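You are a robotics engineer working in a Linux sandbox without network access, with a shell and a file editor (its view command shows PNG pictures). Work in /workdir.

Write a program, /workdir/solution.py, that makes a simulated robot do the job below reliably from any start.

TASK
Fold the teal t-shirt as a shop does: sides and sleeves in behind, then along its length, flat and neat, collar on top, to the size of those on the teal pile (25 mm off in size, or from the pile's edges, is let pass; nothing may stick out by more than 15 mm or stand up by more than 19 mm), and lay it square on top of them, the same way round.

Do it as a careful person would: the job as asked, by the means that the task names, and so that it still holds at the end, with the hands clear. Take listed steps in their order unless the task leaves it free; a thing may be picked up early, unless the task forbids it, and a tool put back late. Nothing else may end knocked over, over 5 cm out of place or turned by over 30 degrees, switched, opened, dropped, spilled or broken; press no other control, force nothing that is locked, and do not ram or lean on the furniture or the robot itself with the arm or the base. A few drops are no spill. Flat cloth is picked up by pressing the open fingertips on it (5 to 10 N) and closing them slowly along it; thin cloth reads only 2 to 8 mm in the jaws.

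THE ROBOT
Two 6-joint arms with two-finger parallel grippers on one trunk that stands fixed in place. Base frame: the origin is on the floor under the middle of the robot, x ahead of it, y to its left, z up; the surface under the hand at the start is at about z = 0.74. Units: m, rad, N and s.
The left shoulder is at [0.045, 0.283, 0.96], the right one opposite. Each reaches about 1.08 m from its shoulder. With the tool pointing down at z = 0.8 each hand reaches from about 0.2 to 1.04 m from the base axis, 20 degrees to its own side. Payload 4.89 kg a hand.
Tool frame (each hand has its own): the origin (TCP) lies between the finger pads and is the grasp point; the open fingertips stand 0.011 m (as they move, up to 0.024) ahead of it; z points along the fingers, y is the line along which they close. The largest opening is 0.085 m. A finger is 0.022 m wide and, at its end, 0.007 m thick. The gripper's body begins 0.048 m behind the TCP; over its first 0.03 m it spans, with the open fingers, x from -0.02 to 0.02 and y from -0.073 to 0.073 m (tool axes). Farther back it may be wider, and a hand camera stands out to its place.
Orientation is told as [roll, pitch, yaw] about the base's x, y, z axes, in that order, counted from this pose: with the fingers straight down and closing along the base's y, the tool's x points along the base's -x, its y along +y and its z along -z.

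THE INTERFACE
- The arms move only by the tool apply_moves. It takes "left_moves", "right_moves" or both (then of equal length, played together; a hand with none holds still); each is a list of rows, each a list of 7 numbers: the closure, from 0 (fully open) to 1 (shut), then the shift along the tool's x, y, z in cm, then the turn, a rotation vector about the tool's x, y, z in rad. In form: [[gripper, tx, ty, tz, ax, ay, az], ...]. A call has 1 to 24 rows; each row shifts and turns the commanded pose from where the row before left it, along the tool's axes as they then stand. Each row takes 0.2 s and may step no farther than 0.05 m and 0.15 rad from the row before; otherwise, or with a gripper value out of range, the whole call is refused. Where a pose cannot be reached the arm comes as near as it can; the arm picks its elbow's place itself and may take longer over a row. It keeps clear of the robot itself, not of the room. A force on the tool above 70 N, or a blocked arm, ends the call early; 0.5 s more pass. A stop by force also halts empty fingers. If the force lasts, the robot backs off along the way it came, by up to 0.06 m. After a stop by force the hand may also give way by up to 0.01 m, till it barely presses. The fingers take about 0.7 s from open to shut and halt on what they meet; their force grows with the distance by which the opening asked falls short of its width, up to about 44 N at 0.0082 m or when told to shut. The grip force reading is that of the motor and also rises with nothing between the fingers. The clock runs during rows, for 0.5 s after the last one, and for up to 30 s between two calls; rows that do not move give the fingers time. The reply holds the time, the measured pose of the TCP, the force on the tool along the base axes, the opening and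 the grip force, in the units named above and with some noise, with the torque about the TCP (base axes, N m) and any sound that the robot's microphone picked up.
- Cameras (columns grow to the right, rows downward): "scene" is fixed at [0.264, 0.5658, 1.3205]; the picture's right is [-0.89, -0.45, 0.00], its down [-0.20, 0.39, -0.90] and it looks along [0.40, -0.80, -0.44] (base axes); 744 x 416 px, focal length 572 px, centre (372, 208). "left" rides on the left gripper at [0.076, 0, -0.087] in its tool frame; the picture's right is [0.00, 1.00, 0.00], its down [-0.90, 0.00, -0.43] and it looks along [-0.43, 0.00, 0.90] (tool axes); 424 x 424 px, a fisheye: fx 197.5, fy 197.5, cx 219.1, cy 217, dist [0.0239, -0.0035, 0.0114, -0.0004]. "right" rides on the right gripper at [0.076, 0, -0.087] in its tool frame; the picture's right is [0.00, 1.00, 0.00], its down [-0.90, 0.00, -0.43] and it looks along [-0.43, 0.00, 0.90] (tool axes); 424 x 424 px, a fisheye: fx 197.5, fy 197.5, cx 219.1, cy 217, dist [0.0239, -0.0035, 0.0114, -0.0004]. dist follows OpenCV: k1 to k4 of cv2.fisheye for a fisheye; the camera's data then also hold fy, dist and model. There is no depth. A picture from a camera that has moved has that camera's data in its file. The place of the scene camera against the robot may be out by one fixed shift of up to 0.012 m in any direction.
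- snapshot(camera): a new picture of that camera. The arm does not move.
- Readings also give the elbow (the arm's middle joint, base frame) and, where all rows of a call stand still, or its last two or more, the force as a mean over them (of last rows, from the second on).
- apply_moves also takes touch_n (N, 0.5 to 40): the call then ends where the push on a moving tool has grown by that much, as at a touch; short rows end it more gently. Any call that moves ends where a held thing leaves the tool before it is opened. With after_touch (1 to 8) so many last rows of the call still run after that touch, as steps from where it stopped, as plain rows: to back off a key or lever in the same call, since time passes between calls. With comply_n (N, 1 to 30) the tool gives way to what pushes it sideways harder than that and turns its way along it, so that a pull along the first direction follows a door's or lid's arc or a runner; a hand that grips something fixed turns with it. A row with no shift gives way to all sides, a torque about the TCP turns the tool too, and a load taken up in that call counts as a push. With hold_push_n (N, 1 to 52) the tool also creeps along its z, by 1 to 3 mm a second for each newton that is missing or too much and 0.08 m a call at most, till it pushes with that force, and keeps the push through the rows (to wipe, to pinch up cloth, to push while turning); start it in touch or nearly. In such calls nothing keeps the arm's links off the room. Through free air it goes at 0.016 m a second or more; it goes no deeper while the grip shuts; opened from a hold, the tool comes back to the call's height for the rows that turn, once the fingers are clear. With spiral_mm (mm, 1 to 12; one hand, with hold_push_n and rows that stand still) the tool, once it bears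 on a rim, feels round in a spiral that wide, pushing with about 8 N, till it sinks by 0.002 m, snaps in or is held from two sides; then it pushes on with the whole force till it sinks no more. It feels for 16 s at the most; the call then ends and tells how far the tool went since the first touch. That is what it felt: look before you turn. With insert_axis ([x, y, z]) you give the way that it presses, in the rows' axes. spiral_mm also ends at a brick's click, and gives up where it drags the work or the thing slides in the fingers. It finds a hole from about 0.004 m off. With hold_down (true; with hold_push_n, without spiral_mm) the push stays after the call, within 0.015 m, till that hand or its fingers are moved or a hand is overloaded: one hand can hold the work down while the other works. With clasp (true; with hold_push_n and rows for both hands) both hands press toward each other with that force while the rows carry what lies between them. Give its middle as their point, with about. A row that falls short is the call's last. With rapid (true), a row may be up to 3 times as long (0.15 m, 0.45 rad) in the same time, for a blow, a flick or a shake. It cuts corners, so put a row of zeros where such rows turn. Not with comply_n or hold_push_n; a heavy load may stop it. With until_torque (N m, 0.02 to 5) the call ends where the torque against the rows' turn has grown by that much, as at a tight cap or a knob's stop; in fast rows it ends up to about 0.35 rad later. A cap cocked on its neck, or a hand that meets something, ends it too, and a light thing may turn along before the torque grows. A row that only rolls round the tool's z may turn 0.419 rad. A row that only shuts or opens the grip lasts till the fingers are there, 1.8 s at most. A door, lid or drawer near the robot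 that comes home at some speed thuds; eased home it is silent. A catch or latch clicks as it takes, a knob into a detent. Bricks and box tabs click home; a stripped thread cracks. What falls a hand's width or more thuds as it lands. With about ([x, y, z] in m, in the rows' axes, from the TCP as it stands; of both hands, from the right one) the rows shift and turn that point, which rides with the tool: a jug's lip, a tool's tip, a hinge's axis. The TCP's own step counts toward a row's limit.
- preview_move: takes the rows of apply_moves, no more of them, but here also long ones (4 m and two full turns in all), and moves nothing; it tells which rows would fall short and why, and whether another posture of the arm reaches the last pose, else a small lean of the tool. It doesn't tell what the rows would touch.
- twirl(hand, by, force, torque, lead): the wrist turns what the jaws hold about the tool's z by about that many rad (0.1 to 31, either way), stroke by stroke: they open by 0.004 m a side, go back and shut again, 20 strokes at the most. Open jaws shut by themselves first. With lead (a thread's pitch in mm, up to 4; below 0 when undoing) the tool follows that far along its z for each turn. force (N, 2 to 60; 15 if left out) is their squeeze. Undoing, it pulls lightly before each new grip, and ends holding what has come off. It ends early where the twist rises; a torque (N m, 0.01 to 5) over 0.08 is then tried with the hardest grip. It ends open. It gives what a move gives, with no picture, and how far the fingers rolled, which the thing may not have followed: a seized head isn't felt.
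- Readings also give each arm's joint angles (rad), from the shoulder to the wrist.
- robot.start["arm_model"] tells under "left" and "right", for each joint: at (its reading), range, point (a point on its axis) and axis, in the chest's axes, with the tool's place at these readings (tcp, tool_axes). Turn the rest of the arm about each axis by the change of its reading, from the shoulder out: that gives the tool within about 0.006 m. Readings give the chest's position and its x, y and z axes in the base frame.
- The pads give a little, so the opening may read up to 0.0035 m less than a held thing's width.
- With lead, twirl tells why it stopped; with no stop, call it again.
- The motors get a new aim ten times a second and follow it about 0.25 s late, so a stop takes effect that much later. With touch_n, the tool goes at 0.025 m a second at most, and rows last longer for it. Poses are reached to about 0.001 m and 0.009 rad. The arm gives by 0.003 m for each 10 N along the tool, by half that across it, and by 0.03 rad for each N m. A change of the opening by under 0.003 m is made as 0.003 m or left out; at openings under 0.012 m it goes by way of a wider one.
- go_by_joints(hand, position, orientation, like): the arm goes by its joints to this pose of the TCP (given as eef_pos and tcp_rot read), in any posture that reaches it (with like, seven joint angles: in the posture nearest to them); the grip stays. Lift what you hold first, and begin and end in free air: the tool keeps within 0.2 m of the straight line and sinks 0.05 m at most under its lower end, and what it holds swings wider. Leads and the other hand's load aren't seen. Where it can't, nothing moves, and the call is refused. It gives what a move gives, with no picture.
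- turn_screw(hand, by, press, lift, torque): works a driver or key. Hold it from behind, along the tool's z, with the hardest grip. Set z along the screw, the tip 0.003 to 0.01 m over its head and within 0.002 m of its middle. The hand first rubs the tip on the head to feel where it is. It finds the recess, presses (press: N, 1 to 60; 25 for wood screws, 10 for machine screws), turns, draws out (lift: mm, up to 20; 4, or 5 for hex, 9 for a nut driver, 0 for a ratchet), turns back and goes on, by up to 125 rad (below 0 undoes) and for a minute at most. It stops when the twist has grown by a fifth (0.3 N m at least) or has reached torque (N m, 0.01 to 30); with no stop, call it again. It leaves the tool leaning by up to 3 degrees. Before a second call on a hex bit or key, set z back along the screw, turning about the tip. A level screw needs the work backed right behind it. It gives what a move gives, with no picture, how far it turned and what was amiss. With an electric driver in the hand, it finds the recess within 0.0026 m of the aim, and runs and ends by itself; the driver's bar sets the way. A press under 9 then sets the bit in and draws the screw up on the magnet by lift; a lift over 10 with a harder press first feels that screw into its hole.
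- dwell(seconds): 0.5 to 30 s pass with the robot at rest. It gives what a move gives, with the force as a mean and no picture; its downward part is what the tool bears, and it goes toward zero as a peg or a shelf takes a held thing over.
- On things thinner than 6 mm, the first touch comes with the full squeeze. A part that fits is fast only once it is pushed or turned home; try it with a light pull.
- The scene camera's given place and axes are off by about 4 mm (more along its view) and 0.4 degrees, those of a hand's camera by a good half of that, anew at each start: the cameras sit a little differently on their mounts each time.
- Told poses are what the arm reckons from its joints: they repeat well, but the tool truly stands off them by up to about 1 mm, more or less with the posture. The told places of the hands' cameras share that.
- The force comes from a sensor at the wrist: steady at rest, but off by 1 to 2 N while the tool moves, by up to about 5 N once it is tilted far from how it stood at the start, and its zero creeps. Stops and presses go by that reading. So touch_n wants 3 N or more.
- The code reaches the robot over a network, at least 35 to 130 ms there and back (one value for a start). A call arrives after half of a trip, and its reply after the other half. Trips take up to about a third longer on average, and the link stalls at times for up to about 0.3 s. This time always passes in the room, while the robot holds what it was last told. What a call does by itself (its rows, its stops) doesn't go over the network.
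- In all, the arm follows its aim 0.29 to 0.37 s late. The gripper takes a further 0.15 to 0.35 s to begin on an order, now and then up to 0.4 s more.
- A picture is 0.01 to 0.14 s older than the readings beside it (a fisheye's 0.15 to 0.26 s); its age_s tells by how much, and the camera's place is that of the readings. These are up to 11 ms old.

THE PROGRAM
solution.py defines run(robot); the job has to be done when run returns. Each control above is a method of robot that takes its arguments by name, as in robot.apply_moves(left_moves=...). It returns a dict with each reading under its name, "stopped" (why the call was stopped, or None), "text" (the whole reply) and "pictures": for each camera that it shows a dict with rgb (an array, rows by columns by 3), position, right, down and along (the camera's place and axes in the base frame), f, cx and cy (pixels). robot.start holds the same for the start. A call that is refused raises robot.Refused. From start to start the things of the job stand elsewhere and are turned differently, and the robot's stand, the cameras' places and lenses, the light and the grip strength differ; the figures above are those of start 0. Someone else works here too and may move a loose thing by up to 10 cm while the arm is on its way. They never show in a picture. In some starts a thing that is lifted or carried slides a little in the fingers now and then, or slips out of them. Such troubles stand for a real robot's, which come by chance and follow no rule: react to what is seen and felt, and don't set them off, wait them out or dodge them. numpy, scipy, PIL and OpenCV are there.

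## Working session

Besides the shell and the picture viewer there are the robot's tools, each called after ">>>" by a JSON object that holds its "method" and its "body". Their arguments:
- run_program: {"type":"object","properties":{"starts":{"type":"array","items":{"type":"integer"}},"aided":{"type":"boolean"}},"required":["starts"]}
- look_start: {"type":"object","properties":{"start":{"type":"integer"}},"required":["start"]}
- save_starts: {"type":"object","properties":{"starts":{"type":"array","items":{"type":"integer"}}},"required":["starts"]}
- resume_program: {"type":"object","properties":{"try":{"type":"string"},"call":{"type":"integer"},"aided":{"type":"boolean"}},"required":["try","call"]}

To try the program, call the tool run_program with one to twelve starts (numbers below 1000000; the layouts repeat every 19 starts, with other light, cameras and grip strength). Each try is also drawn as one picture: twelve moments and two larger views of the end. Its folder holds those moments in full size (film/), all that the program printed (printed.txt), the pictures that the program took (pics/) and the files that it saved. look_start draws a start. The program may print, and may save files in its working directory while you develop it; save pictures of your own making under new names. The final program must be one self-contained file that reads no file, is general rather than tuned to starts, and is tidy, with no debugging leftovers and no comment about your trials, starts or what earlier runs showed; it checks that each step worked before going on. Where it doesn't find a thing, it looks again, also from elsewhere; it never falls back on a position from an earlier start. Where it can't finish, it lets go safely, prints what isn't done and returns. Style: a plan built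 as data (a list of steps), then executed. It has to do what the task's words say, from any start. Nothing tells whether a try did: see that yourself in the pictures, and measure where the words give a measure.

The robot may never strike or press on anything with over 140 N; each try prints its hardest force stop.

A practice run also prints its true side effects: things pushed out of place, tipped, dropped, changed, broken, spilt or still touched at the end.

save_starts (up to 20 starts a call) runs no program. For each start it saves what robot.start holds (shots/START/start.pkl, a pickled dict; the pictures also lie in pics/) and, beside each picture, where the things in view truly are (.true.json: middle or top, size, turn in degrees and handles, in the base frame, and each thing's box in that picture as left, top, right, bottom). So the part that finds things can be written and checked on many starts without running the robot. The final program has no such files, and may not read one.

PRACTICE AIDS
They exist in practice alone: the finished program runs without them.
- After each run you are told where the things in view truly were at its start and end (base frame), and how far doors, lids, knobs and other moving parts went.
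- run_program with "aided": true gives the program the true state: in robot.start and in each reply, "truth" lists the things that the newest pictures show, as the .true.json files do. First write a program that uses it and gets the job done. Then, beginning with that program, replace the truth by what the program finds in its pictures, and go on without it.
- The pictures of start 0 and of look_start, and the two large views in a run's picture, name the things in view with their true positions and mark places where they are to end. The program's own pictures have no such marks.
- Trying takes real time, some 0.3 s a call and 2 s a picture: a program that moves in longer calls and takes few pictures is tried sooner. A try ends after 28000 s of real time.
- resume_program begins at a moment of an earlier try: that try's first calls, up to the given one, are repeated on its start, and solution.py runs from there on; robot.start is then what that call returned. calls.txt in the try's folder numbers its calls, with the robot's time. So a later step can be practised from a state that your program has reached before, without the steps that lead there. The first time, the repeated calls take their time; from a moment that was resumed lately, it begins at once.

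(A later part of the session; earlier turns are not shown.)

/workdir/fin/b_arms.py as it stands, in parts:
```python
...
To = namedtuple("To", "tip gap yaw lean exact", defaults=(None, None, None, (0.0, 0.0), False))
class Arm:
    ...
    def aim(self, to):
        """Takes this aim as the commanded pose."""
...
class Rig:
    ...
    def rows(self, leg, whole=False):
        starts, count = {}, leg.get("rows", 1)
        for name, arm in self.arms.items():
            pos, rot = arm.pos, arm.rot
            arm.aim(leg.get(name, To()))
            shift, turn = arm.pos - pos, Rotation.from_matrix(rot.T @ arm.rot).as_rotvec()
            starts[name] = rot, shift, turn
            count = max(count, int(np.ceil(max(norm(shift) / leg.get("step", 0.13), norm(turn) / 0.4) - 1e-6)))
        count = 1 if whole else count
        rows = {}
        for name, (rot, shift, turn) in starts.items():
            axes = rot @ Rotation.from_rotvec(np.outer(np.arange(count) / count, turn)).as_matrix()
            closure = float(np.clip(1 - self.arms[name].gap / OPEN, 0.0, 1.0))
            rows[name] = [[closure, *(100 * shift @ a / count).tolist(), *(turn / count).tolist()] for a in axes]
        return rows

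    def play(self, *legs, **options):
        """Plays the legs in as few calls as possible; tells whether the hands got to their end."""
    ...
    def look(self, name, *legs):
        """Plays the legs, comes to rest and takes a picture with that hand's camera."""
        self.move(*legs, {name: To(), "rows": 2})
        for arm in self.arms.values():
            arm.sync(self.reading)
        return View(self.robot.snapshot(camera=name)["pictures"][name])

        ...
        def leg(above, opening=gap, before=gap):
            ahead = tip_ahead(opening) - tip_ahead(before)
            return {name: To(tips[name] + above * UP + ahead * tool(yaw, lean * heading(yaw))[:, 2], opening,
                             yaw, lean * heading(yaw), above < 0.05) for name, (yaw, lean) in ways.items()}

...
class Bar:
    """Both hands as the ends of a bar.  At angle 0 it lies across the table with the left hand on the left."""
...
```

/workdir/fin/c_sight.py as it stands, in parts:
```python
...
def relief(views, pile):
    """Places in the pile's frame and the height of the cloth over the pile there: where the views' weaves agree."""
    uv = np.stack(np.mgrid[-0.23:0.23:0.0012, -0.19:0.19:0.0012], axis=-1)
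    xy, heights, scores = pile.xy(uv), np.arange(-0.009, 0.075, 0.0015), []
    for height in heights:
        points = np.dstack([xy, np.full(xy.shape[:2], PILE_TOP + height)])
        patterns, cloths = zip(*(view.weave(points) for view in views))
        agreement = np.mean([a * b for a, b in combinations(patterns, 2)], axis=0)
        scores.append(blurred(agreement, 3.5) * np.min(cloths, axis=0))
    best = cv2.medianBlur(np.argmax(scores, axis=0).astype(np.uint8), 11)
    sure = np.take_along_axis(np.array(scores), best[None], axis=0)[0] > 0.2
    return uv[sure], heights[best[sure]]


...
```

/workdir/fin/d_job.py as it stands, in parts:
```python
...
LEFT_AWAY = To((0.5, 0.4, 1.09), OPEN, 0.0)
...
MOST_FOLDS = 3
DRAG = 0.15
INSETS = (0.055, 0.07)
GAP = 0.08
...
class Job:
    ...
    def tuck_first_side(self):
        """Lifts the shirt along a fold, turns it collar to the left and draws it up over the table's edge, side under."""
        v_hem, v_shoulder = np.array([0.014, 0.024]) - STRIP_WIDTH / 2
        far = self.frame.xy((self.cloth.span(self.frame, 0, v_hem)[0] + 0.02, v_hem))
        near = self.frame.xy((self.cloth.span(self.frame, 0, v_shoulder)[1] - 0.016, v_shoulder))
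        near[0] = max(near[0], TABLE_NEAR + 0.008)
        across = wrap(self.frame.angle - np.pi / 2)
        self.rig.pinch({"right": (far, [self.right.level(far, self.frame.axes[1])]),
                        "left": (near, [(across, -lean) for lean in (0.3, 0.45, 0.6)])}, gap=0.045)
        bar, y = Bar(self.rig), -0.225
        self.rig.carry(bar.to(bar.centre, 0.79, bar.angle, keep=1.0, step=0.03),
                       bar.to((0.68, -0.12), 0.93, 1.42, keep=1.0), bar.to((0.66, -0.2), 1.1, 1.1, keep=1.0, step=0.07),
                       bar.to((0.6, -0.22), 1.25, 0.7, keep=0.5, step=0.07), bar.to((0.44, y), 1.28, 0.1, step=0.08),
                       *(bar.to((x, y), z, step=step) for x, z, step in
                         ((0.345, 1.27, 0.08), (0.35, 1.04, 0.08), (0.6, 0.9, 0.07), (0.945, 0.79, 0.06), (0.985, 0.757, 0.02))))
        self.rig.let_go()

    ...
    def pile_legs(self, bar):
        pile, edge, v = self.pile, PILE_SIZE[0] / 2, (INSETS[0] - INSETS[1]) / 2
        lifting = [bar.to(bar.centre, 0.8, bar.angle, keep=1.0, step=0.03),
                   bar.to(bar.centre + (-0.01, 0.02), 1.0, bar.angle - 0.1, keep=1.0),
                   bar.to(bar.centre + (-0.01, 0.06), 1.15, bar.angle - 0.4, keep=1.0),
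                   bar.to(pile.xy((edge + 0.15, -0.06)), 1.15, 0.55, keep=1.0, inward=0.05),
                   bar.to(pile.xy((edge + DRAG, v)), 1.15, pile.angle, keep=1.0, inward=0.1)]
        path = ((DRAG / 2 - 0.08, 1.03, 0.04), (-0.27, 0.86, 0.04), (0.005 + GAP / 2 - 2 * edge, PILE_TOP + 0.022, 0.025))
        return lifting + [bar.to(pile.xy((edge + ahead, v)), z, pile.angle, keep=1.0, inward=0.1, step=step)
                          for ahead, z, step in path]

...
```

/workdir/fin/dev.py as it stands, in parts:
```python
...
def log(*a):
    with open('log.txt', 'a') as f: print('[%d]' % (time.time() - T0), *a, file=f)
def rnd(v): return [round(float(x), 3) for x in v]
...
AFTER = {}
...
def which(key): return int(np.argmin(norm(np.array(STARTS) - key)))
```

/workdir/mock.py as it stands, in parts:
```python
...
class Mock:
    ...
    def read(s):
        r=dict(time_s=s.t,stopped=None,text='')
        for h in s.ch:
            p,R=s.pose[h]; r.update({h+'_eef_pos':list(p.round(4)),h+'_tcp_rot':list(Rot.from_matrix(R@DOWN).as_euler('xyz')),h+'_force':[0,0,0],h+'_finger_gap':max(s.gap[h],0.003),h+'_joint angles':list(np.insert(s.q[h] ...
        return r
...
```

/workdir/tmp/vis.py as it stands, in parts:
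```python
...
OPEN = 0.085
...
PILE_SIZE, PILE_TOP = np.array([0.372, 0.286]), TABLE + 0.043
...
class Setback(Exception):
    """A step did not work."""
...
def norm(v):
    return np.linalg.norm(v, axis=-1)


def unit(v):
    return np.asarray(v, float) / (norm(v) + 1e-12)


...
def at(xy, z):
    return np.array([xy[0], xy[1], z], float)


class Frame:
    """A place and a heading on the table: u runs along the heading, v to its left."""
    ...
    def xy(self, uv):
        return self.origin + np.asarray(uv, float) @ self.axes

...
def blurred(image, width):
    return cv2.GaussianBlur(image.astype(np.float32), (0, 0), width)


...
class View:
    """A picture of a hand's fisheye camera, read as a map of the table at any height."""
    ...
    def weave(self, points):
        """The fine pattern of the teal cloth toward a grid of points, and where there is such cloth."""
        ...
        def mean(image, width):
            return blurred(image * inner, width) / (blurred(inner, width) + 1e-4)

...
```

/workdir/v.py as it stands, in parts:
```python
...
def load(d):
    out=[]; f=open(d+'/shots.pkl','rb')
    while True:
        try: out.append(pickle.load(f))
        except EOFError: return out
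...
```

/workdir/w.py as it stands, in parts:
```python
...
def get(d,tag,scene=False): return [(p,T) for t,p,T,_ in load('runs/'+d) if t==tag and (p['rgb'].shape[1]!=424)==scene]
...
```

View /workdir/tmp/a.png

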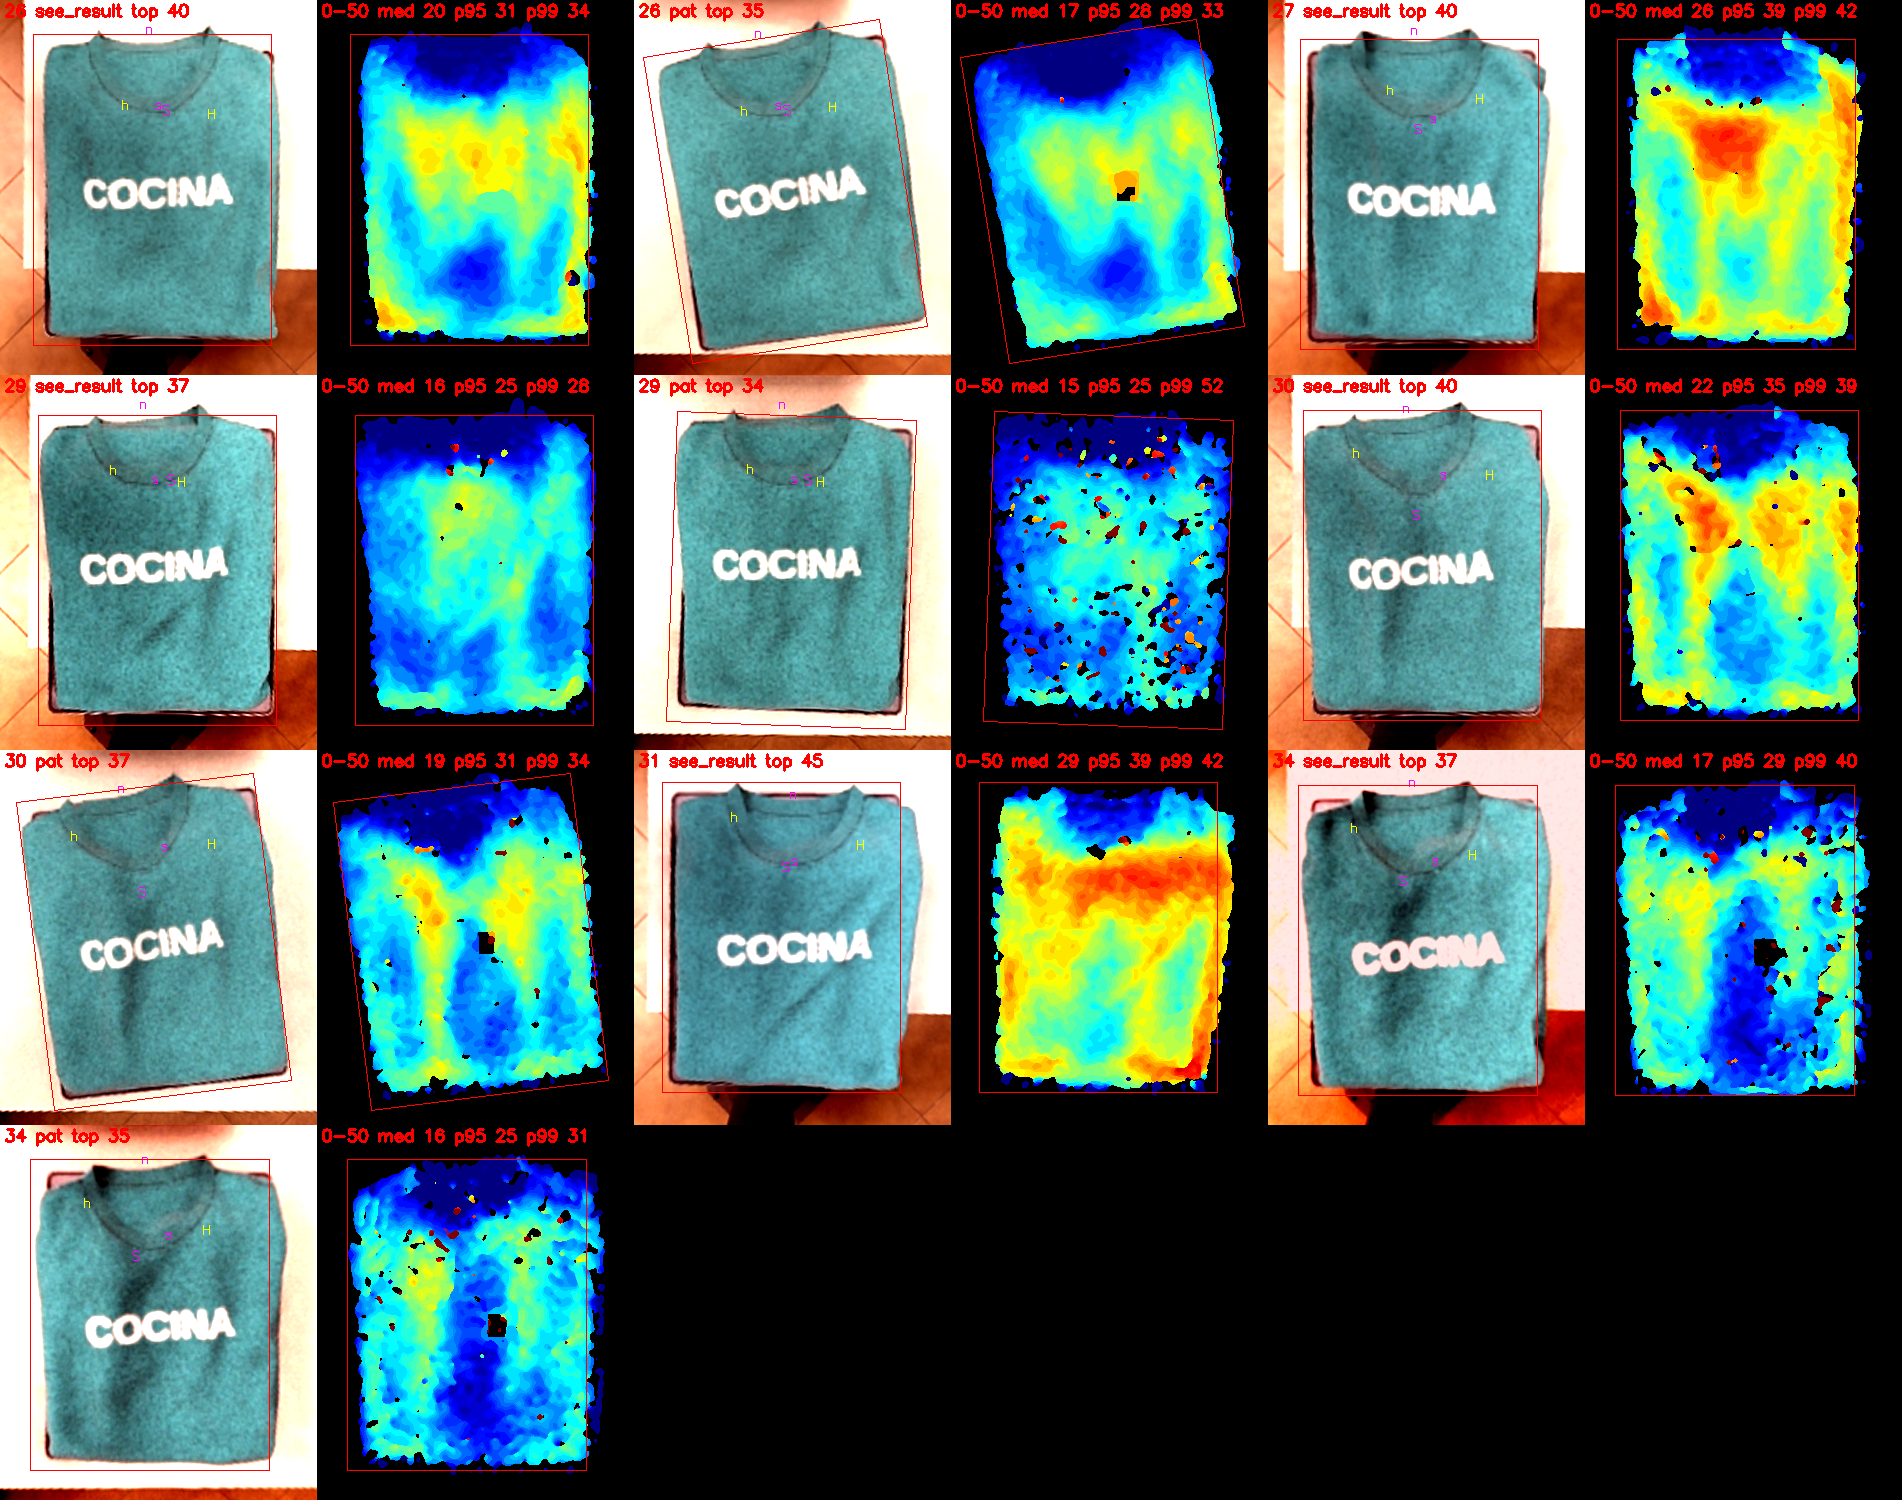

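```bash
cd /workdir; cat w.py; python3 - <<'E'
from w import *
L=load('runs/029_start26')
for t,p,T,_ in L[-3:-2]:
    for k,v in T.items(): print(k,v)
E
ls shots/0/pics; python3 -c "
import json;d=json.load(open('shots/0/pics/000_scene.true.json'))
for x in (d if isinstance(d,list) else d.get('things',d)): print(x)"; cat runs/029_start26/log.txt | tail -60
```

```text
import sys; from v import *
# w.py out-spec: RUN_startK:tag ... [x0 x1 y0 y1 res]
def get(d,tag,scene=False): return [(p,T) for t,p,T,_ in load('runs/'+d) if t==tag and (p['rgb'].shape[1]!=424)==scene]
def view(d,tag,box=(0.33,1.2,-0.5,0.2),res=0.0015,z=0.748):
    out=[]
    for p,T in get(d,tag):
        o=ortho(p,z,*box,res); o=lab(o,d[-7:].replace('tart','')+' '+tag); t=T.get('teal t-shirt')
        if t:
            cv2.putText(o,'top %.3f'%t['top_z'],(4,34),0,0.5,(255,0,0),1)
            for k,q in enumerate(t['own_corners']+[t['neck']]): cv2.putText(o,'hHsSn'[k],(int((box[3]-q[1])/res)-4,int((box[1]-q[0])/res)+4),0,0.45,(255,255,0) if k<2 else (255,0,255),1)
        out.append(o)
    return out
def height(pics,box,res=0.002,zs=np.arange(0.734,0.85,0.002)):
    C=[]
    for z in zs:
        G=[]
        for p in pics:
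            g=ortho(p,z,*box,res).astype('f4').mean(2); g=cv2.GaussianBlur(g,(0,0),0.6)-cv2.GaussianBlur(g,(0,0),2.5); G.append(g/np.sqrt(cv2.GaussianBlur(g*g,(0,0),2.5)+0.3))
        C.append(cv2.GaussianBlur(sum(G[i]*G[j] for i in range(len(G)) for j in range(i)),(0,0),3.5))
    C=np.array(C); H=zs[C.argmax(0)].astype('f4'); return cv2.medianBlur(H,5)
def hview(d,tag,box=(0.33,1.2,-0.4,0.14),res=0.0015,z0=0.74):
    S=get(d,'st_'+tag); pics=[p for p,_ in S]; H=height(pics,box,res); o=ortho(pics[1],z0+0.012,*box,res); f=o.astype(int); m=(f[...,0]<0.8*f[...,1])
    m=cv2.morphologyEx(m.astype('u1'),cv2.MORPH_CLOSE,np.ones((15,15)))>0
    c=cv2.applyColorMap(np.clip((H-z0)/0.05*255,0,255).astype('u1'),cv2.COLORMAP_JET)[:,:,::-1]*m[...,None]
    c=lab(c,'0-50mm med %.0f p95 %.0f'%tuple(1000*(np.percentile(H[m],[50,95])-z0)))
    return [lab(o,tag+' top %.3f'%S[1][1]['teal t-shirt']['top_z']),c]
teal t-shirt {'name': 'teal t-shirt', 'centre': [0.622, -0.852, 0.796], 'corners': [[0.81, -0.956, 0.781], [0.772, -0.681, 0.791], [0.444, -0.743, 0.805], [0.479, -1.008, 0.803]], 'top_z': 0.818, 'own_corners': [[0.723, -0.793, 0.788], [0.728, -0.899, 0.789], [0.73, -0.835, 0.784], [0.724, -0.845, 0.797]], 'lies_open': 0.31, 'neck': [0.817, -0.81, 0.776]}
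folded teal t-shirt {'name': 'folded teal t-shirt', 'centre': [0.627, -0.844, 0.773], 'size': [0.286, 0.372, 0.02], 'yaw': -81.0, 'tilt': 0, 'foot_top_z': [0.764, 0.783]}
uniform tray {'name': 'uniform tray', 'centre': [0.624, -0.847, 0.745], 'size': [0.315, 0.402, 0.01], 'yaw': -82.0, 'tilt': 0, 'foot_top_z': [0.74, 0.75]}
000_left.json
000_left.png
000_left.true.json
000_right.json
000_right.png
000_right.true.json
000_scene.json
000_scene.png
000_scene.true.json
{'name': 'teal t-shirt', 'centre': [0.603, -0.038, 0.788], 'corners': [[0.752, -0.101, 0.752], [0.705, 0.047, 0.746], [0.527, 0.025, 0.805], [0.533, -0.129, 0.747]], 'top_z': 0.888, 'own_corners': [[0.612, -0.132, 0.748], [0.584, -0.027, 0.746], [0.734, -0.118, 0.756], [0.544, -0.108, 0.745]], 'lies_open': 0.12, 'neck': [0.636, 0.073, 0.748], 'box': [276, 260, 419, 368]}
{'name': 'laundry basket', 'centre': [0.626, -0.03, 0.782], 'size': [0.22, 0.29, 0.085], 'yaw': -90.0, 'tilt': 0, 'foot_top_z': [0.74, 0.825], 'box': [211, 245, 444, 416]}
[1976] 176.3 dt 2.6 ('r', [0.505, -1.06, 0.744], [-0.5, 0.3, 1.1], 0.0849) 
[1982] 181.7 dt 5.4 ('r', [0.503, -0.229, 0.744], [1.3, -6.9, -0.1], 0.0851) 
[1984] 182.9 dt 1.2 ('r', [0.503, -0.241, 0.894], [0.2, 0.4, -0.9], 0.0849) 
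[1986] 184.8 dt 1.9 ('l', [0.5, 0.4, 1.09], [0.1, 0.2, 0.2], 0.0851) ('r', [0.603, -0.06, 1.12], [-0.4, -0.2, -0.3], 0.0849) 
[1987]   SNAP fetch_tray right [[0.799, -0.558, 0.742], [0.895, -0.52, 0.743], [0.821, -0.011, 0.741], [0.964, -0.027, 0.745]] [0.881, 0.119, 0.742] 0.762
[1987]   seen pile [0.507, -0.065, 0.0] basket [1.008, -0.779, -1.571] truth [('folded', [0.507, -0.06, 0.773], -90.0), ('unifor', [0.503, -0.062, 0.745], -91.0)]
[1987] STEP fold_onto_pile 184.8
[1988] 186.5 dt 1.7 ('r', [0.951, -0.256, 0.98], [0.3, -0.8, -0.1], 0.08) 
[1997] 189.5 dt 3.0 ('l', [0.816, -0.251, 0.744], [-0.1, 1.3, 10.0], 0.0817) ('r', [0.951, -0.256, 0.74], [-2.2, -0.6, 8.9], 0.0817) 
[2033] 193.3 dt 3.8 ('l', [0.816, -0.251, 0.745], [-0.6, -0.3, 10.3], 0.0076) ('r', [0.951, -0.256, 0.74], [0.2, 1.3, 9.4], 0.0076) 
[2123] 201.4 dt 8.1 ('l', [0.366, -0.002, 0.805], [1.7, -2.4, 3.2], 0.0071) ('r', [0.366, -0.143, 0.805], [0.7, 2.8, 0.9], 0.0076) 
[2145] 203.1 dt 1.7 ('l', [0.366, -0.002, 0.805], [-0.6, 0.6, 0.3], 0.0253) ('r', [0.366, -0.143, 0.805], [0.0, -0.1, 0.4], 0.0255) 
[2162] 204.6 dt 1.5 ('l', [0.337, 0.009, 0.87], [-0.5, 1.6, 0.6], 0.0253) ('r', [0.336, -0.145, 0.873], [-0.1, -0.3, 0.2], 0.0253) 
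[2162] STEP see_result 204.6
[2168] 206.6 dt 2.0 ('l', [0.5, 0.4, 1.09], [0.0, -0.1, 0.0], 0.0851) ('r', [0.537, -0.145, 1.08], [0.2, -0.2, -0.2], 0.0851) 
[2169]   SNAP see_result right [[0.609, -0.026, 0.792], [0.598, -0.129, 0.791], [0.609, -0.067, 0.784], [0.603, -0.076, 0.798]] [0.7, -0.055, 0.774] 0.823
[2172] 207.9 dt 1.3 ('l', [0.5, 0.4, 1.09], [-0.4, 0.3, -0.1], 0.0851) ('r', [0.597, -0.065, 1.08], [0.1, 0.6, -0.3], 0.0851) 
[2173]   SNAP see_result right [[0.609, -0.026, 0.792], [0.598, -0.129, 0.791], [0.609, -0.067, 0.784], [0.603, -0.076, 0.798]] [0.7, -0.055, 0.774] 0.823
[2175] 209.2 dt 1.3 ('l', [0.5, 0.4, 1.09], [0.4, 0.1, -0.1], 0.0851) ('r', [0.537, 0.015, 1.08], [0.0, 0.4, -0.2], 0.0851) 
[2176]   SNAP see_result right [[0.609, -0.026, 0.792], [0.598, -0.129, 0.791], [0.609, -0.067, 0.784], [0.603, -0.076, 0.798]] [0.7, -0.055, 0.774] 0.823
[2179]   relief [0.021, 0.031, 0.034]
[2179]   seen pile [0.507, -0.065, 0.0] basket [1.008, -0.779, -1.571] truth [('folded', [0.507, -0.06, 0.773], -90.0), ('unifor', [0.503, -0.062, 0.745], -91.0)]
[2179] STEP return_tray 209.2
[2183] 213.5 dt 4.3 ('l', [0.5, 0.4, 1.09], [0.0, -0.1, -0.5], 0.0851) ('r', [0.607, -0.065, 1.12], [0.4, 0.0, -1.2], 0.0851) 
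[2184]   SNAP return_tray right [[0.609, -0.026, 0.792], [0.598, -0.129, 0.791], [0.609, -0.067, 0.784], [0.603, -0.076, 0.798]] [0.7, -0.055, 0.774] 0.823
[2187] 215.5 dt 2.0 ('r', [0.492, 0.127, 0.818], [0.2, 0.0, -0.1], 0.0851) 
[2191] 219.1 dt 3.6 ('r', [0.492, 0.127, 0.744], [0.5, 0.2, -0.4], 0.0851) 
[2241] 224.5 dt 5.4 ('r', [0.588, -0.682, 0.744], [0.6, 6.2, -1.4], 0.0851) 
[2245] 225.9 dt 1.4 ('r', [0.587, -0.67, 0.894], [-0.4, 0.1, -0.7], 0.0851) 
[2247] 227.8 dt 1.9 ('l', [0.5, 0.4, 1.09], [-0.5, 0.3, -0.1], 0.0851) ('r', [0.736, -0.845, 1.12], [0.0, 0.1, -0.8], 0.0851) 
[2249]   SNAP return_tray right [[0.723, -0.794, 0.792], [0.727, -0.898, 0.791], [0.729, -0.836, 0.784], [0.724, -0.845, 0.798]] [0.817, -0.809, 0.775] 0.823
[2249]   seen pile [0.641, -0.852, 0.152] basket [1.008, -0.779, -1.571] truth [('folded', [0.627, -0.844, 0.773], -81.0), ('unifor', [0.624, -0.847, 0.745], -82.0)]
[2250] 229.2 dt 1.4 ('l', [0.5, 0.4, 1.09], [-0.5, -0.3, 0.6], 0.0851) ('r', [0.671, -0.932, 1.08], [-0.7, 0.6, -0.3], 0.0851) 
[2251]   SNAP st_home right [[0.723, -0.794, 0.792], [0.727, -0.898, 0.791], [0.729, -0.836, 0.784], [0.724, -0.845, 0.798]] [0.817, -0.809, 0.775] 0.823
[2253] 230.5 dt 1.3 ('l', [0.5, 0.4, 1.09], [0.4, 0.5, -0.2], 0.0851) ('r', [0.731, -0.852, 1.08], [-0.3, 0.7, -0.8], 0.0851) 
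[2254]   SNAP st_home right [[0.723, -0.794, 0.792], [0.727, -0.898, 0.791], [0.729, -0.836, 0.784], [0.724, -0.845, 0.798]] [0.817, -0.809, 0.775] 0.823
[2255] 231.9 dt 1.4 ('l', [0.5, 0.4, 1.09], [0.3, -0.2, -0.1], 0.0851) ('r', [0.671, -0.772, 1.08], [-0.2, -0.3, 0.2], 0.0851) 
[2257]   SNAP st_home right [[0.723, -0.794, 0.792], [0.727, -0.898, 0.791], [0.729, -0.836, 0.784], [0.724, -0.845, 0.798]] [0.817, -0.809, 0.775] 0.823
[2307] 239.0 dt 7.1 ('r', [0.741, -0.713, 0.85], [-0.4, 0.9, -1.0], 0.04) 
[2410] 247.5 dt 8.5 ('r', [0.778, -0.954, 0.85], [-0.1, -0.4, 0.4], 0.04) 
[2424] 250.3 dt 2.8 ('r', [0.71, -0.841, 0.87], [-0.7, -0.2, 0.3], 0.04) 
[2429] 253.2 dt 2.9 ('l', [0.5, 0.4, 1.09], [0.2, -0.2, -0.1], 0.0851) ('r', [0.671, -0.932, 1.08], [0.0, 0.5, -0.5], 0.0851) 
[2431]   SNAP st_pat right [[0.723, -0.793, 0.788], [0.728, -0.899, 0.789], [0.73, -0.835, 0.784], [0.724, -0.845, 0.797]] [0.817, -0.81, 0.776] 0.818
[2432] 254.5 dt 1.3 ('l', [0.5, 0.4, 1.09], [0.1, -0.2, -0.2], 0.0851) ('r', [0.731, -0.852, 1.08], [-0.1, 0.1, -0.2], 0.0851) 
[2434]   SNAP st_pat right [[0.723, -0.793, 0.788], [0.728, -0.899, 0.789], [0.73, -0.835, 0.784], [0.724, -0.845, 0.797]] [0.817, -0.81, 0.776] 0.818
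[2435] 255.9 dt 1.4 ('l', [0.5, 0.4, 1.09], [-0.3, 0.6, 0.0], 0.0851) ('r', [0.671, -0.772, 1.08], [-0.2, 0.1, -0.5], 0.0851) 
[2436]   SNAP st_pat right [[0.723, -0.793, 0.788], [0.728, -0.899, 0.789], [0.73, -0.835, 0.784], [0.724, -0.845, 0.797]] [0.817, -0.81, 0.776] 0.818
[2436] STEP return_basket 255.9
[2438] 257.8 dt 1.9 ('l', [0.5, 0.4, 1.09], [-0.1, 0.1, -0.1], 0.0851) ('r', [0.9, -0.729, 0.99], [0.5, -0.1, 0.0], 0.0851) 
[2439]   SNAP return_basket right [[0.723, -0.793, 0.788], [0.728, -0.899, 0.789], [0.73, -0.835, 0.784], [0.724, -0.845, 0.797]] [0.817, -0.81, 0.776] 0.818
[2441] 259.8 dt 2.0 ('r', [0.903, -0.729, 0.833], [-0.6, -0.1, -0.1], 0.0453) 
[2443] 262.2 dt 2.4 ('r', [0.903, -0.729, 0.81], [-0.1, -0.2, 0.0], 0.0453) 
[2445] 264.1 dt 1.9 ('r', [0.903, -0.729, 0.788], [-0.1, 1.0, 0.2], 0.0039) 
[2450] 267.1 dt 3.0 ('r', [0.523, -0.146, 0.786], [-0.3, -1.5, 2.4], 0.0039) 
[2452] 269.4 dt 2.3 ('r', [0.523, -0.146, 0.9], [-0.1, -1.1, -0.7], 0.0449) 
[2453] 270.6 dt 1.2 ('l', [0.5, 0.4, 1.09], [0.1, -0.3, 0.0], 0.0851) ('r', [0.523, -0.146, 0.99], [-0.8, 0.3, -0.7], 0.0849) 
[2454]   SNAP return_basket right [[0.723, -0.793, 0.788], [0.728, -0.899, 0.789], [0.73, -0.835, 0.784], [0.724, -0.845, 0.797]] [0.817, -0.81, 0.776] 0.818
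[2454]   seen pile [0.641, -0.852, 0.152] basket [0.564, -0.034, 0.118] truth [('laundr', [0.569, -0.032, 0.782], -85.0)]
[2454] STEP clear_hands 270.6
[2456] 272.0 dt 1.4 ('l', [0.5, 0.4, 1.09], [-0.4, 0.5, 0.1], 0.0851) ('r', [0.62, -0.45, 1.2], [-0.2, 0.1, 0.1], 0.0849) 
```

```bash
cd /workdir; ./mk x1; cat > t6.py <<'E'
"""t6.py RUNS : relief numbers against truth for every stereo triple"""
import sys,glob,time; sys.path.insert(0,'tmp'); from w import *; import vis as V
from itertools import combinations
from multiprocessing import Pool
def vol(views,pile):
    uv=np.stack(np.mgrid[-0.23:0.23:0.0012,-0.19:0.19:0.0012],axis=-1); xy=pile.xy(uv); hs=np.arange(-0.009,0.075,0.0015); A=[];M=[]
    for h in hs:
        pts=np.dstack([xy,np.full(xy.shape[:2],V.PILE_TOP+h)]); P,C=zip(*(v.weave(pts) for v in views))
        A.append(np.mean([a*b for a,b in combinations(P,2)],axis=0)); M.append(np.min(C,axis=0))
    return uv,hs,np.array(A),np.array(M)
def job(a):
    d,tag,S=a; q=S[1][1]['teal t-shirt']; P=next((t['folded teal t-shirt'] for _,t in S if 'folded teal t-shirt' in t and t['folded teal t-shirt']['centre'][2]>0.76),None)
    pile=V.Frame(P['centre'],np.radians(P['yaw']+90)) if P else V.Frame(q['centre'],0)
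    uv,hs,A,M=vol([V.View(p) for p,_ in S],pile); out='%-18s %-10s top %2.0f'%(d[5:],tag,1000*(q['top_z']-0.783))
    for s,k,thr in ((3.5,11,0.2),(5,17,0.15),(6,21,0.12)):
        sc=np.array([V.blurred(a,s) for a in A])*M; best=cv2.medianBlur(sc.argmax(0).astype('u1'),k); conf=np.take_along_axis(sc,best[None],0)[0]; sure=conf>thr
        sure2=cv2.erode(sure.astype('u1'),np.ones((5,5)))>0
        h=hs[best[sure2]]; out+=' | %.2f c%.2f '%(len(h)*0.0012**2/V.PILE_SIZE.prod(),np.median(conf[sure]))+' '.join('%2.0f'%x for x in 1000*np.percentile(h,[50,99,99.8]))
    return out
if __name__=='__main__':
    J=[]
    for d in sorted(sum((glob.glob(f'runs/{r}_start*') for r in sys.argv[1].split(',')),[])):
        L=load(d)
        for tag in dict.fromkeys(t for t,_,_,_ in L if t.startswith('st_') and 'strip' not in t or t=='see_result'):
            S=[(p,T) for t,p,T,_ in L if t==tag]
            J+=[(d,tag,S[i:i+3]) for i in range(0,len(S)-2,3)]
    with Pool(4) as p:
        for o in p.imap(job,J): print(o)
E
nproc; time python3 t6.py 026,029
```

```text
2
026_start0         st_done    top 46 | 0.77 c0.55 22 40 42 | 0.80 c0.53 22 39 42 | 0.82 c0.52 22 39 40
026_start1         st_done    top 37 | 0.83 c0.68 22 31 33 | 0.85 c0.66 22 31 31 | 0.85 c0.64 22 31 31
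026_start2         st_done    top 37 | 0.82 c0.68 24 34 36 | 0.84 c0.66 24 34 34 | 0.85 c0.65 24 34 34
026_start3         st_done    top 43 | 0.82 c0.64 27 37 40 | 0.84 c0.61 27 37 39 | 0.85 c0.60 27 37 37
026_start4         st_done    top 44 | 0.74 c0.46 22 36 39 | 0.81 c0.44 22 36 39 | 0.83 c0.43 22 36 37
026_start5         st_done    top 42 | 0.69 c0.44 24 39 39 | 0.76 c0.42 24 39 39 | 0.79 c0.40 24 37 39
029_start26        see_result top 40 | 0.85 c0.67 21 33 34 | 0.86 c0.65 21 33 34 | 0.87 c0.64 19 33 33
029_start26        st_home    top 40 | 0.84 c0.58 18 33 34 | 0.86 c0.56 18 31 33 | 0.87 c0.55 18 31 33
029_start26        st_pat     top 35 | 0.87 c0.68 18 30 33 | 0.89 c0.67 18 30 33 | 0.89 c0.66 18 30 30
029_start27        see_result top 40 | 0.84 c0.64 27 42 42 | 0.86 c0.62 27 40 42 | 0.87 c0.61 27 40 42
029_start27        st_home    top 40 | 0.84 c0.66 25 40 42 | 0.86 c0.64 25 40 40 | 0.87 c0.63 25 40 40
029_start29        see_result top 37 | 0.83 c0.55 16 27 28 | 0.87 c0.53 16 27 28 | 0.88 c0.52 16 27 28
029_start29        st_home    top 37 | 0.84 c0.56 15 27 28 | 0.87 c0.54 15 27 28 | 0.88 c0.53 15 27 28
029_start29        st_pat     top 34 | 0.65 c0.36 15 25 42 | 0.81 c0.34 15 25 30 | 0.84 c0.33 15 24 30
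029_start30        see_result top 40 | 0.82 c0.51 22 37 69 | 0.86 c0.49 22 37 39 | 0.87 c0.47 22 37 39
029_start30        st_home    top 40 | 0.81 c0.47 21 36 67 | 0.86 c0.45 21 36 37 | 0.87 c0.44 21 36 36
029_start30        st_pat     top 37 | 0.85 c0.52 18 33 34 | 0.89 c0.51 18 33 33 | 0.91 c0.49 18 31 33
029_start31        see_result top 45 | 0.83 c0.63 30 42 43 | 0.85 c0.61 30 40 42 | 0.86 c0.60 30 40 42
029_start31        st_home    top 45 | 0.84 c0.63 24 37 40 | 0.87 c0.61 24 36 39 | 0.88 c0.60 24 36 39
029_start34        see_result top 37 | 0.80 c0.47 18 30 31 | 0.88 c0.45 18 30 30 | 0.90 c0.44 18 30 30
029_start34        st_home    top 37 | 0.78 c0.42 19 33 34 | 0.87 c0.40 19 31 33 | 0.90 c0.39 19 31 33
029_start34        st_pat     top 35 | 0.84 c0.46 16 28 30 | 0.90 c0.44 16 28 28 | 0.92 c0.43 16 28 28
real	0m36.117s
user	1m7.541s
sys	0m1.869s
```

```bash
cd /workdir; cp -r fin tmp/fin_029; python3 - <<'E'
import re
def sub(f,a,b):
    s=open(f).read(); assert s.count(a)==1,(f,a,s.count(a)); open(f,'w').write(s.replace(a,b))
sub('fin/b_arms.py','''            pos, rot = arm.pos, arm.rot
            arm.aim(leg.get(name, To()))
            shift, turn = arm.pos - pos, Rotation.from_matrix(rot.T @ arm.rot).as_rotvec()
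''','''            pos, rot, yaw = arm.pos, arm.rot, arm.yaw
            arm.aim(leg.get(name, To()))
            shift, turn = arm.pos - pos, Rotation.from_matrix(rot.T @ arm.rot).as_rotvec()
            if (rot @ turn)[2] * (arm.yaw - yaw) < -3.0:    # the short way round would wind up the wrist
                turn -= 2 * np.pi * unit(turn)
''')
sub('fin/c_sight.py','''        scores.append(blurred(agreement, 3.5) * np.min(cloths, axis=0))
    best = cv2.medianBlur(np.argmax(scores, axis=0).astype(np.uint8), 11)
    sure = np.take_along_axis(np.array(scores), best[None], axis=0)[0] > 0.2
''','''        scores.append(blurred(agreement, 5.0) * np.min(cloths, axis=0))
    best = cv2.medianBlur(np.argmax(scores, axis=0).astype(np.uint8), 17)
    sure = np.take_along_axis(np.array(scores), best[None], axis=0)[0] > 0.15
    sure = cv2.erode(sure.astype(np.uint8), np.ones((5, 5))) > 0
''')
sub('fin/d_job.py','INSETS = (0.055, 0.07)','INSETS = (0.05, 0.065)')
sub('fin/d_job.py','''pile, edge, v = self.pile, PILE_SIZE[0] / 2, (INSETS[0] - INSETS[1]) / 2''','''pile, edge, v = self.pile, PILE_SIZE[0] / 2, -0.001''')
sub('fin/d_job.py','(0.005 + GAP / 2 - 2 * edge,','(GAP / 2 - 2 * edge,')
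sub('fin/d_job.py','for lean in (0.3, 0.45, 0.6)]','for lean in (0.3, 0.45, 0.6, 0.75)]')
sub('fin/d_job.py','Bar(self.rig), -0.225','Bar(self.rig), -0.228')
E
cat > fin/x1.py <<'E'
def pat(job, spots, turn, depth, gap, rows=2):
    rig, pile = job.rig, job.pile; y = pile.angle + turn; legs = []
    for uv in spots:
        p = pile.xy(uv); up = dict(right=To(at(p, PILE_TOP + 0.062), gap, y))
        legs += [up, dict(right=To(at(p, PILE_TOP + depth), gap, y), step=0.03), dict(right=To(), rows=rows), up]
    if not legs: return
    rig.play(dict(right=To(at(pile.xy(spots[0]), 0.9), gap, y)), *legs[:3])
    rig.play(*legs[3:])
def triple(job, tag):
    keep = DEV['tag']; DEV['tag'] = 'st_' + tag
    views = [job.rig.look("right", {"left": LEFT_AWAY, "right": To(at(job.pile.xy(uv), 1.08), OPEN, 0.0)}) for uv in ((0.03, -0.08), (0.09, 0.0), (0.03, 0.08))]
    DEV['tag'] = keep
    return relief(views, job.pile)
def peaks(uv, h, gap, most=10, over=0.007):
    level = np.median(h); spots = []
    while len(spots) < most and len(h) and h.max() > level + over:
        top = uv[h >= h.max() - 0.0016]; s = top[np.argmin(norm(top - np.median(top, 0)))]
        keep = np.any(np.abs(uv - s) > (gap / 2 + 0.015, 0.025), axis=1); uv, h = uv[keep], h[keep]
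        spots.append(np.clip(s, (gap / 2 - 0.172, -0.128), (0.16 - gap / 2, 0.128)))
    log('  peaks', [rnd(s) for s in spots]); return spots
def configure(robot, key):
    global MOST_FOLDS
    k = which(key); DEV['limit'] = 560; MOST_FOLDS = 1
    depth, gap, order = {13: (0.011, 0.04, 'PEP'), 14: (0.004, 0.04, 'PEP'), 16: (0.004, 0.03, 'EPP'), 17: (0.008, 0.03, 'PEP'), 18: (0.008, 0.03, 'P'), 6: (0.004, 0.03, 'P')}[k]
    log('variant', k, depth, gap, order)
    def home(job):
        uv, h = triple(job, 'home')
        for i, o in enumerate(order):
            if o == 'P': pat(job, peaks(uv, h, gap), -np.pi / 2, depth - 0.004 * (i == 2), gap)
            else:
                pat(job, [(u, s * 0.125) for s in (1, -1) for u in s * np.array([-0.152, -0.09, -0.03, 0.03, 0.09, 0.152]) if u < 0.15], -np.pi / 2, depth, gap)
                pat(job, [(-0.168, v) for v in (0.1, 0.04, -0.04, -0.1)], 0.0, depth, gap)
            uv, h = triple(job, 'pat%d' % i)
    AFTER['return_tray'] = home
    if k in (18, 6):
        def again(job):
            if job.folds == 1: raise Setback('forced')
        AFTER['see_result'] = again
E
./mk x1; cat dry.py | head -60; timeout 500 python3 dry.py 13 2>&1 | tail -5
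```

```text
import sys,os; from mock import *; from v import load
import cv2
def dry(start,**over):
    g={}; exec(open('solution.py').read(),g); G=type('G',(),{})(); G.__dict__=g; r=Mock(start); r.start['truth']=[]
    g['log']=lambda *a:(print(*a) if a[0] in('SETBACK',) or 'Trace' in str(a[0]) else None)
    conf=g['configure']; g['configure']=lambda *a:(conf(*a),g.update(over),g['DEV'].update(limit=900))
    import json,glob; T={}
    for f in glob.glob(f'runs/004_start{start or 1}/shots.pkl'):
        for p,TT in load(os.path.dirname(f))[0]: T.update({t['name']:t for t in TT})
    F=lambda n:G.Frame(T[n]['centre'],np.radians(T[n]['yaw']+90)); st=dict(tray=F('uniform tray'),basket=F('laundry basket'),job=None)
    old={t:p for t,p,_,_ in load('runs/007_start5') if p['rgb'].shape[1]==424}
    def poly(P): return cv2.fillPoly(np.zeros(G.MAP_CELLS,'u1'),[G.cells_of(np.array(P))[:,::-1].astype('i4')],1)>0
    half=np.array(G.HEM+G.FLANK+G.SLEEVE+G.SHOULDER); whole=np.vstack([half,half[::-1]*[1,-1]])
    init=G.Job.__init__
    def I(s,rb): init(s,rb); st['job']=s
    G.Job.__init__=I
    class Fake(G.View):
        def basket(s,a): return st['job'].basket or st['basket']
        def pile(s,last=None,z=0): return st['job'].pile or st['tray']
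        def tray(s,p): return p
        def teal(s,z):
            tag=G.DEV['tag']; W=1; w=G.STRIP_WIDTH
            if tag=='lift_shirt' and st['job'].folds: return np.zeros(G.MAP_CELLS,bool)
            if tag=='lift_shirt': return G.covered_by(st['basket'],(0.2,0.16))
            m=dict(take_tip='drag1',take_opposite_tip='drag2',see_sleeves='laid0',see_hem='laid1').get(tag)
            if m: return G.View.teal.__get__(real(old[m]))(z)
            if tag=='see_flat': f=G.Frame((1.04,-0.19 if W>0 else -0.15),np.pi); return poly(f.xy(whole))&~G.covered_by(G.Frame(f.xy((0.463,0)),0),(0.02,0.1))
            P=whole.copy(); h=w/2
            if tag=='see_first_side': P[:,1]=np.maximum(P[:,1],-h) if W>0 else np.minimum(P[:,1],h); return poly(G.Frame((0.998-h if W>0 else 0.44+h,-0.55),np.pi/2).xy(P))
            P[:,1]=np.clip(P[:,1],-h,h); return poly(G.Frame((0.998-h,-0.55),np.pi/2).xy(P))
    real=G.View; realteal=real.teal
    Fake.teal.__globals__
    def teal(s,z,f=Fake.teal):
        m=dict(take_tip='drag1',take_opposite_tip='drag2',see_sleeves='laid0',see_hem='laid1').get(G.DEV['tag'])
        return realteal(real(old[m]),z) if m else f(s,z)
    Fake.teal=teal; g['View']=Fake
    g['faults_of']=lambda *a:[]
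    am=r.apply_moves
    import io,contextlib
    def A(**k):
        b=io.StringIO()
        with contextlib.redirect_stdout(b): o=am(**k)
        if b.getvalue(): print(G.DEV['tag'],b.getvalue().strip())
        return o
    r.apply_moves=A; os.chdir('tmp'); g['run'](r); os.chdir('..'); os.remove('tmp/shots.pkl'); print('end',r.t)
if __name__=='__main__':
    for k in sys.argv[1:]: print('== start',k); dry(int(k))
                                                                                ~^^^^^^^^^^^^^^^^
  File "/workdir/dry.py", line 10, in <lambda>
    F=lambda n:G.Frame(T[n]['centre'],np.radians(T[n]['yaw']+90)); st=dict(tray=F('uniform tray'),basket=F('laundry basket'),job=None)
                       ~^^^
KeyError: 'uniform tray'
```

```bash
cd /workdir; ls -d runs/004*; cat > tmp/d2.py <<'E'
import sys; sys.path.insert(0,'.'); import dry, numpy as np, builtins
src=open('solution.py').read()
for k in (13,18):
    s=src+'\ndef which(key): return %d\ndef relief(v,p):\n    uv=np.random.default_rng(0).uniform(-1,1,(20000,2))*(0.18,0.14); return uv, 0.02+0.012*np.sin(uv[:,0]*30)*np.cos(uv[:,1]*25)\n'%k
    o=builtins.open
    import io
    dry.open=lambda f,*a,s=s: io.StringIO(s) if f=='solution.py' else o(f,*a)
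    dry.dry(7)
E
timeout 550 python3 tmp/d2.py 2>&1 | tail -20
```

```text
runs/004_start1
runs/004_start10
runs/004_start11
runs/004_start12
runs/004_start2
runs/004_start3
runs/004_start4
runs/004_start5
runs/004_start6
runs/004_start7
runs/004_start8
runs/004_start9
fold_onto_pile t 144.6  [] 0 near 0.157 (0, ((0.79), (-0.25), (0.76)), ((0.95), (-0.25), (0.76)))
fold_onto_pile t 145.9  [] 0 near 0.157 (0, ((0.79), (-0.25), (0.76)), ((0.95), (-0.25), (0.76)))
fold_onto_pile t 147.6  [] 0 near 0.160 (0, ((0.79), (-0.25), (0.83)), ((0.95), (-0.25), (0.83)))
fold_onto_pile t 149.7  [] 0 near 0.170 (0, ((0.79), (-0.25), (0.75)), ((0.96), (-0.25), (0.75)))
fold_onto_pile t 155.2  [] 0 near 0.134 (8, ((0.77), (-0.2), (1.06)), ((0.94), (-0.23), (1.06)))
fold_onto_pile t 157.9  [] 0 near 0.184 (9, ((0.37), (0.04), (0.83)), ((0.37), (-0.15), (0.83)))
fold_onto_pile t 158.8  [] 0 near 0.184 (0, ((0.37), (0.04), (0.83)), ((0.37), (-0.15), (0.83)))
fold_onto_pile t 160.3  [] 0 near 0.184 (1, ((0.34), (0.04), (0.83)), ((0.34), (-0.15), (0.84)))
Could not make sure that it lies neat and square on the pile: forced.
fold_onto_pile t 303.1  [] 0 near 0.152 (5, ((0.8), (-0.25), (0.83)), ((0.95), (-0.25), (0.83)))
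fold_onto_pile t 305.2  [] 0 near 0.152 (0, ((0.8), (-0.25), (0.75)), ((0.95), (-0.25), (0.75)))
fold_onto_pile t 306.1  [] 0 near 0.157 (0, ((0.79), (-0.25), (0.76)), ((0.95), (-0.25), (0.76)))
fold_onto_pile t 307.4  [] 0 near 0.157 (0, ((0.79), (-0.25), (0.76)), ((0.95), (-0.25), (0.76)))
fold_onto_pile t 309.1  [] 0 near 0.160 (0, ((0.79), (-0.25), (0.83)), ((0.95), (-0.25), (0.83)))
fold_onto_pile t 311.2  [] 0 near 0.170 (0, ((0.79), (-0.25), (0.75)), ((0.96), (-0.25), (0.75)))
fold_onto_pile t 316.7  [] 0 near 0.134 (8, ((0.77), (-0.2), (1.06)), ((0.94), (-0.23), (1.06)))
fold_onto_pile t 319.4  [] 0 near 0.184 (8, ((0.39), (0.04), (0.84)), ((0.38), (-0.15), (0.84)))
fold_onto_pile t 320.3  [] 0 near 0.184 (0, ((0.37), (0.04), (0.83)), ((0.37), (-0.15), (0.83)))
fold_onto_pile t 321.8  [] 0 near 0.184 (1, ((0.34), (0.04), (0.83)), ((0.34), (-0.15), (0.84)))
end 378.5000000000001
```

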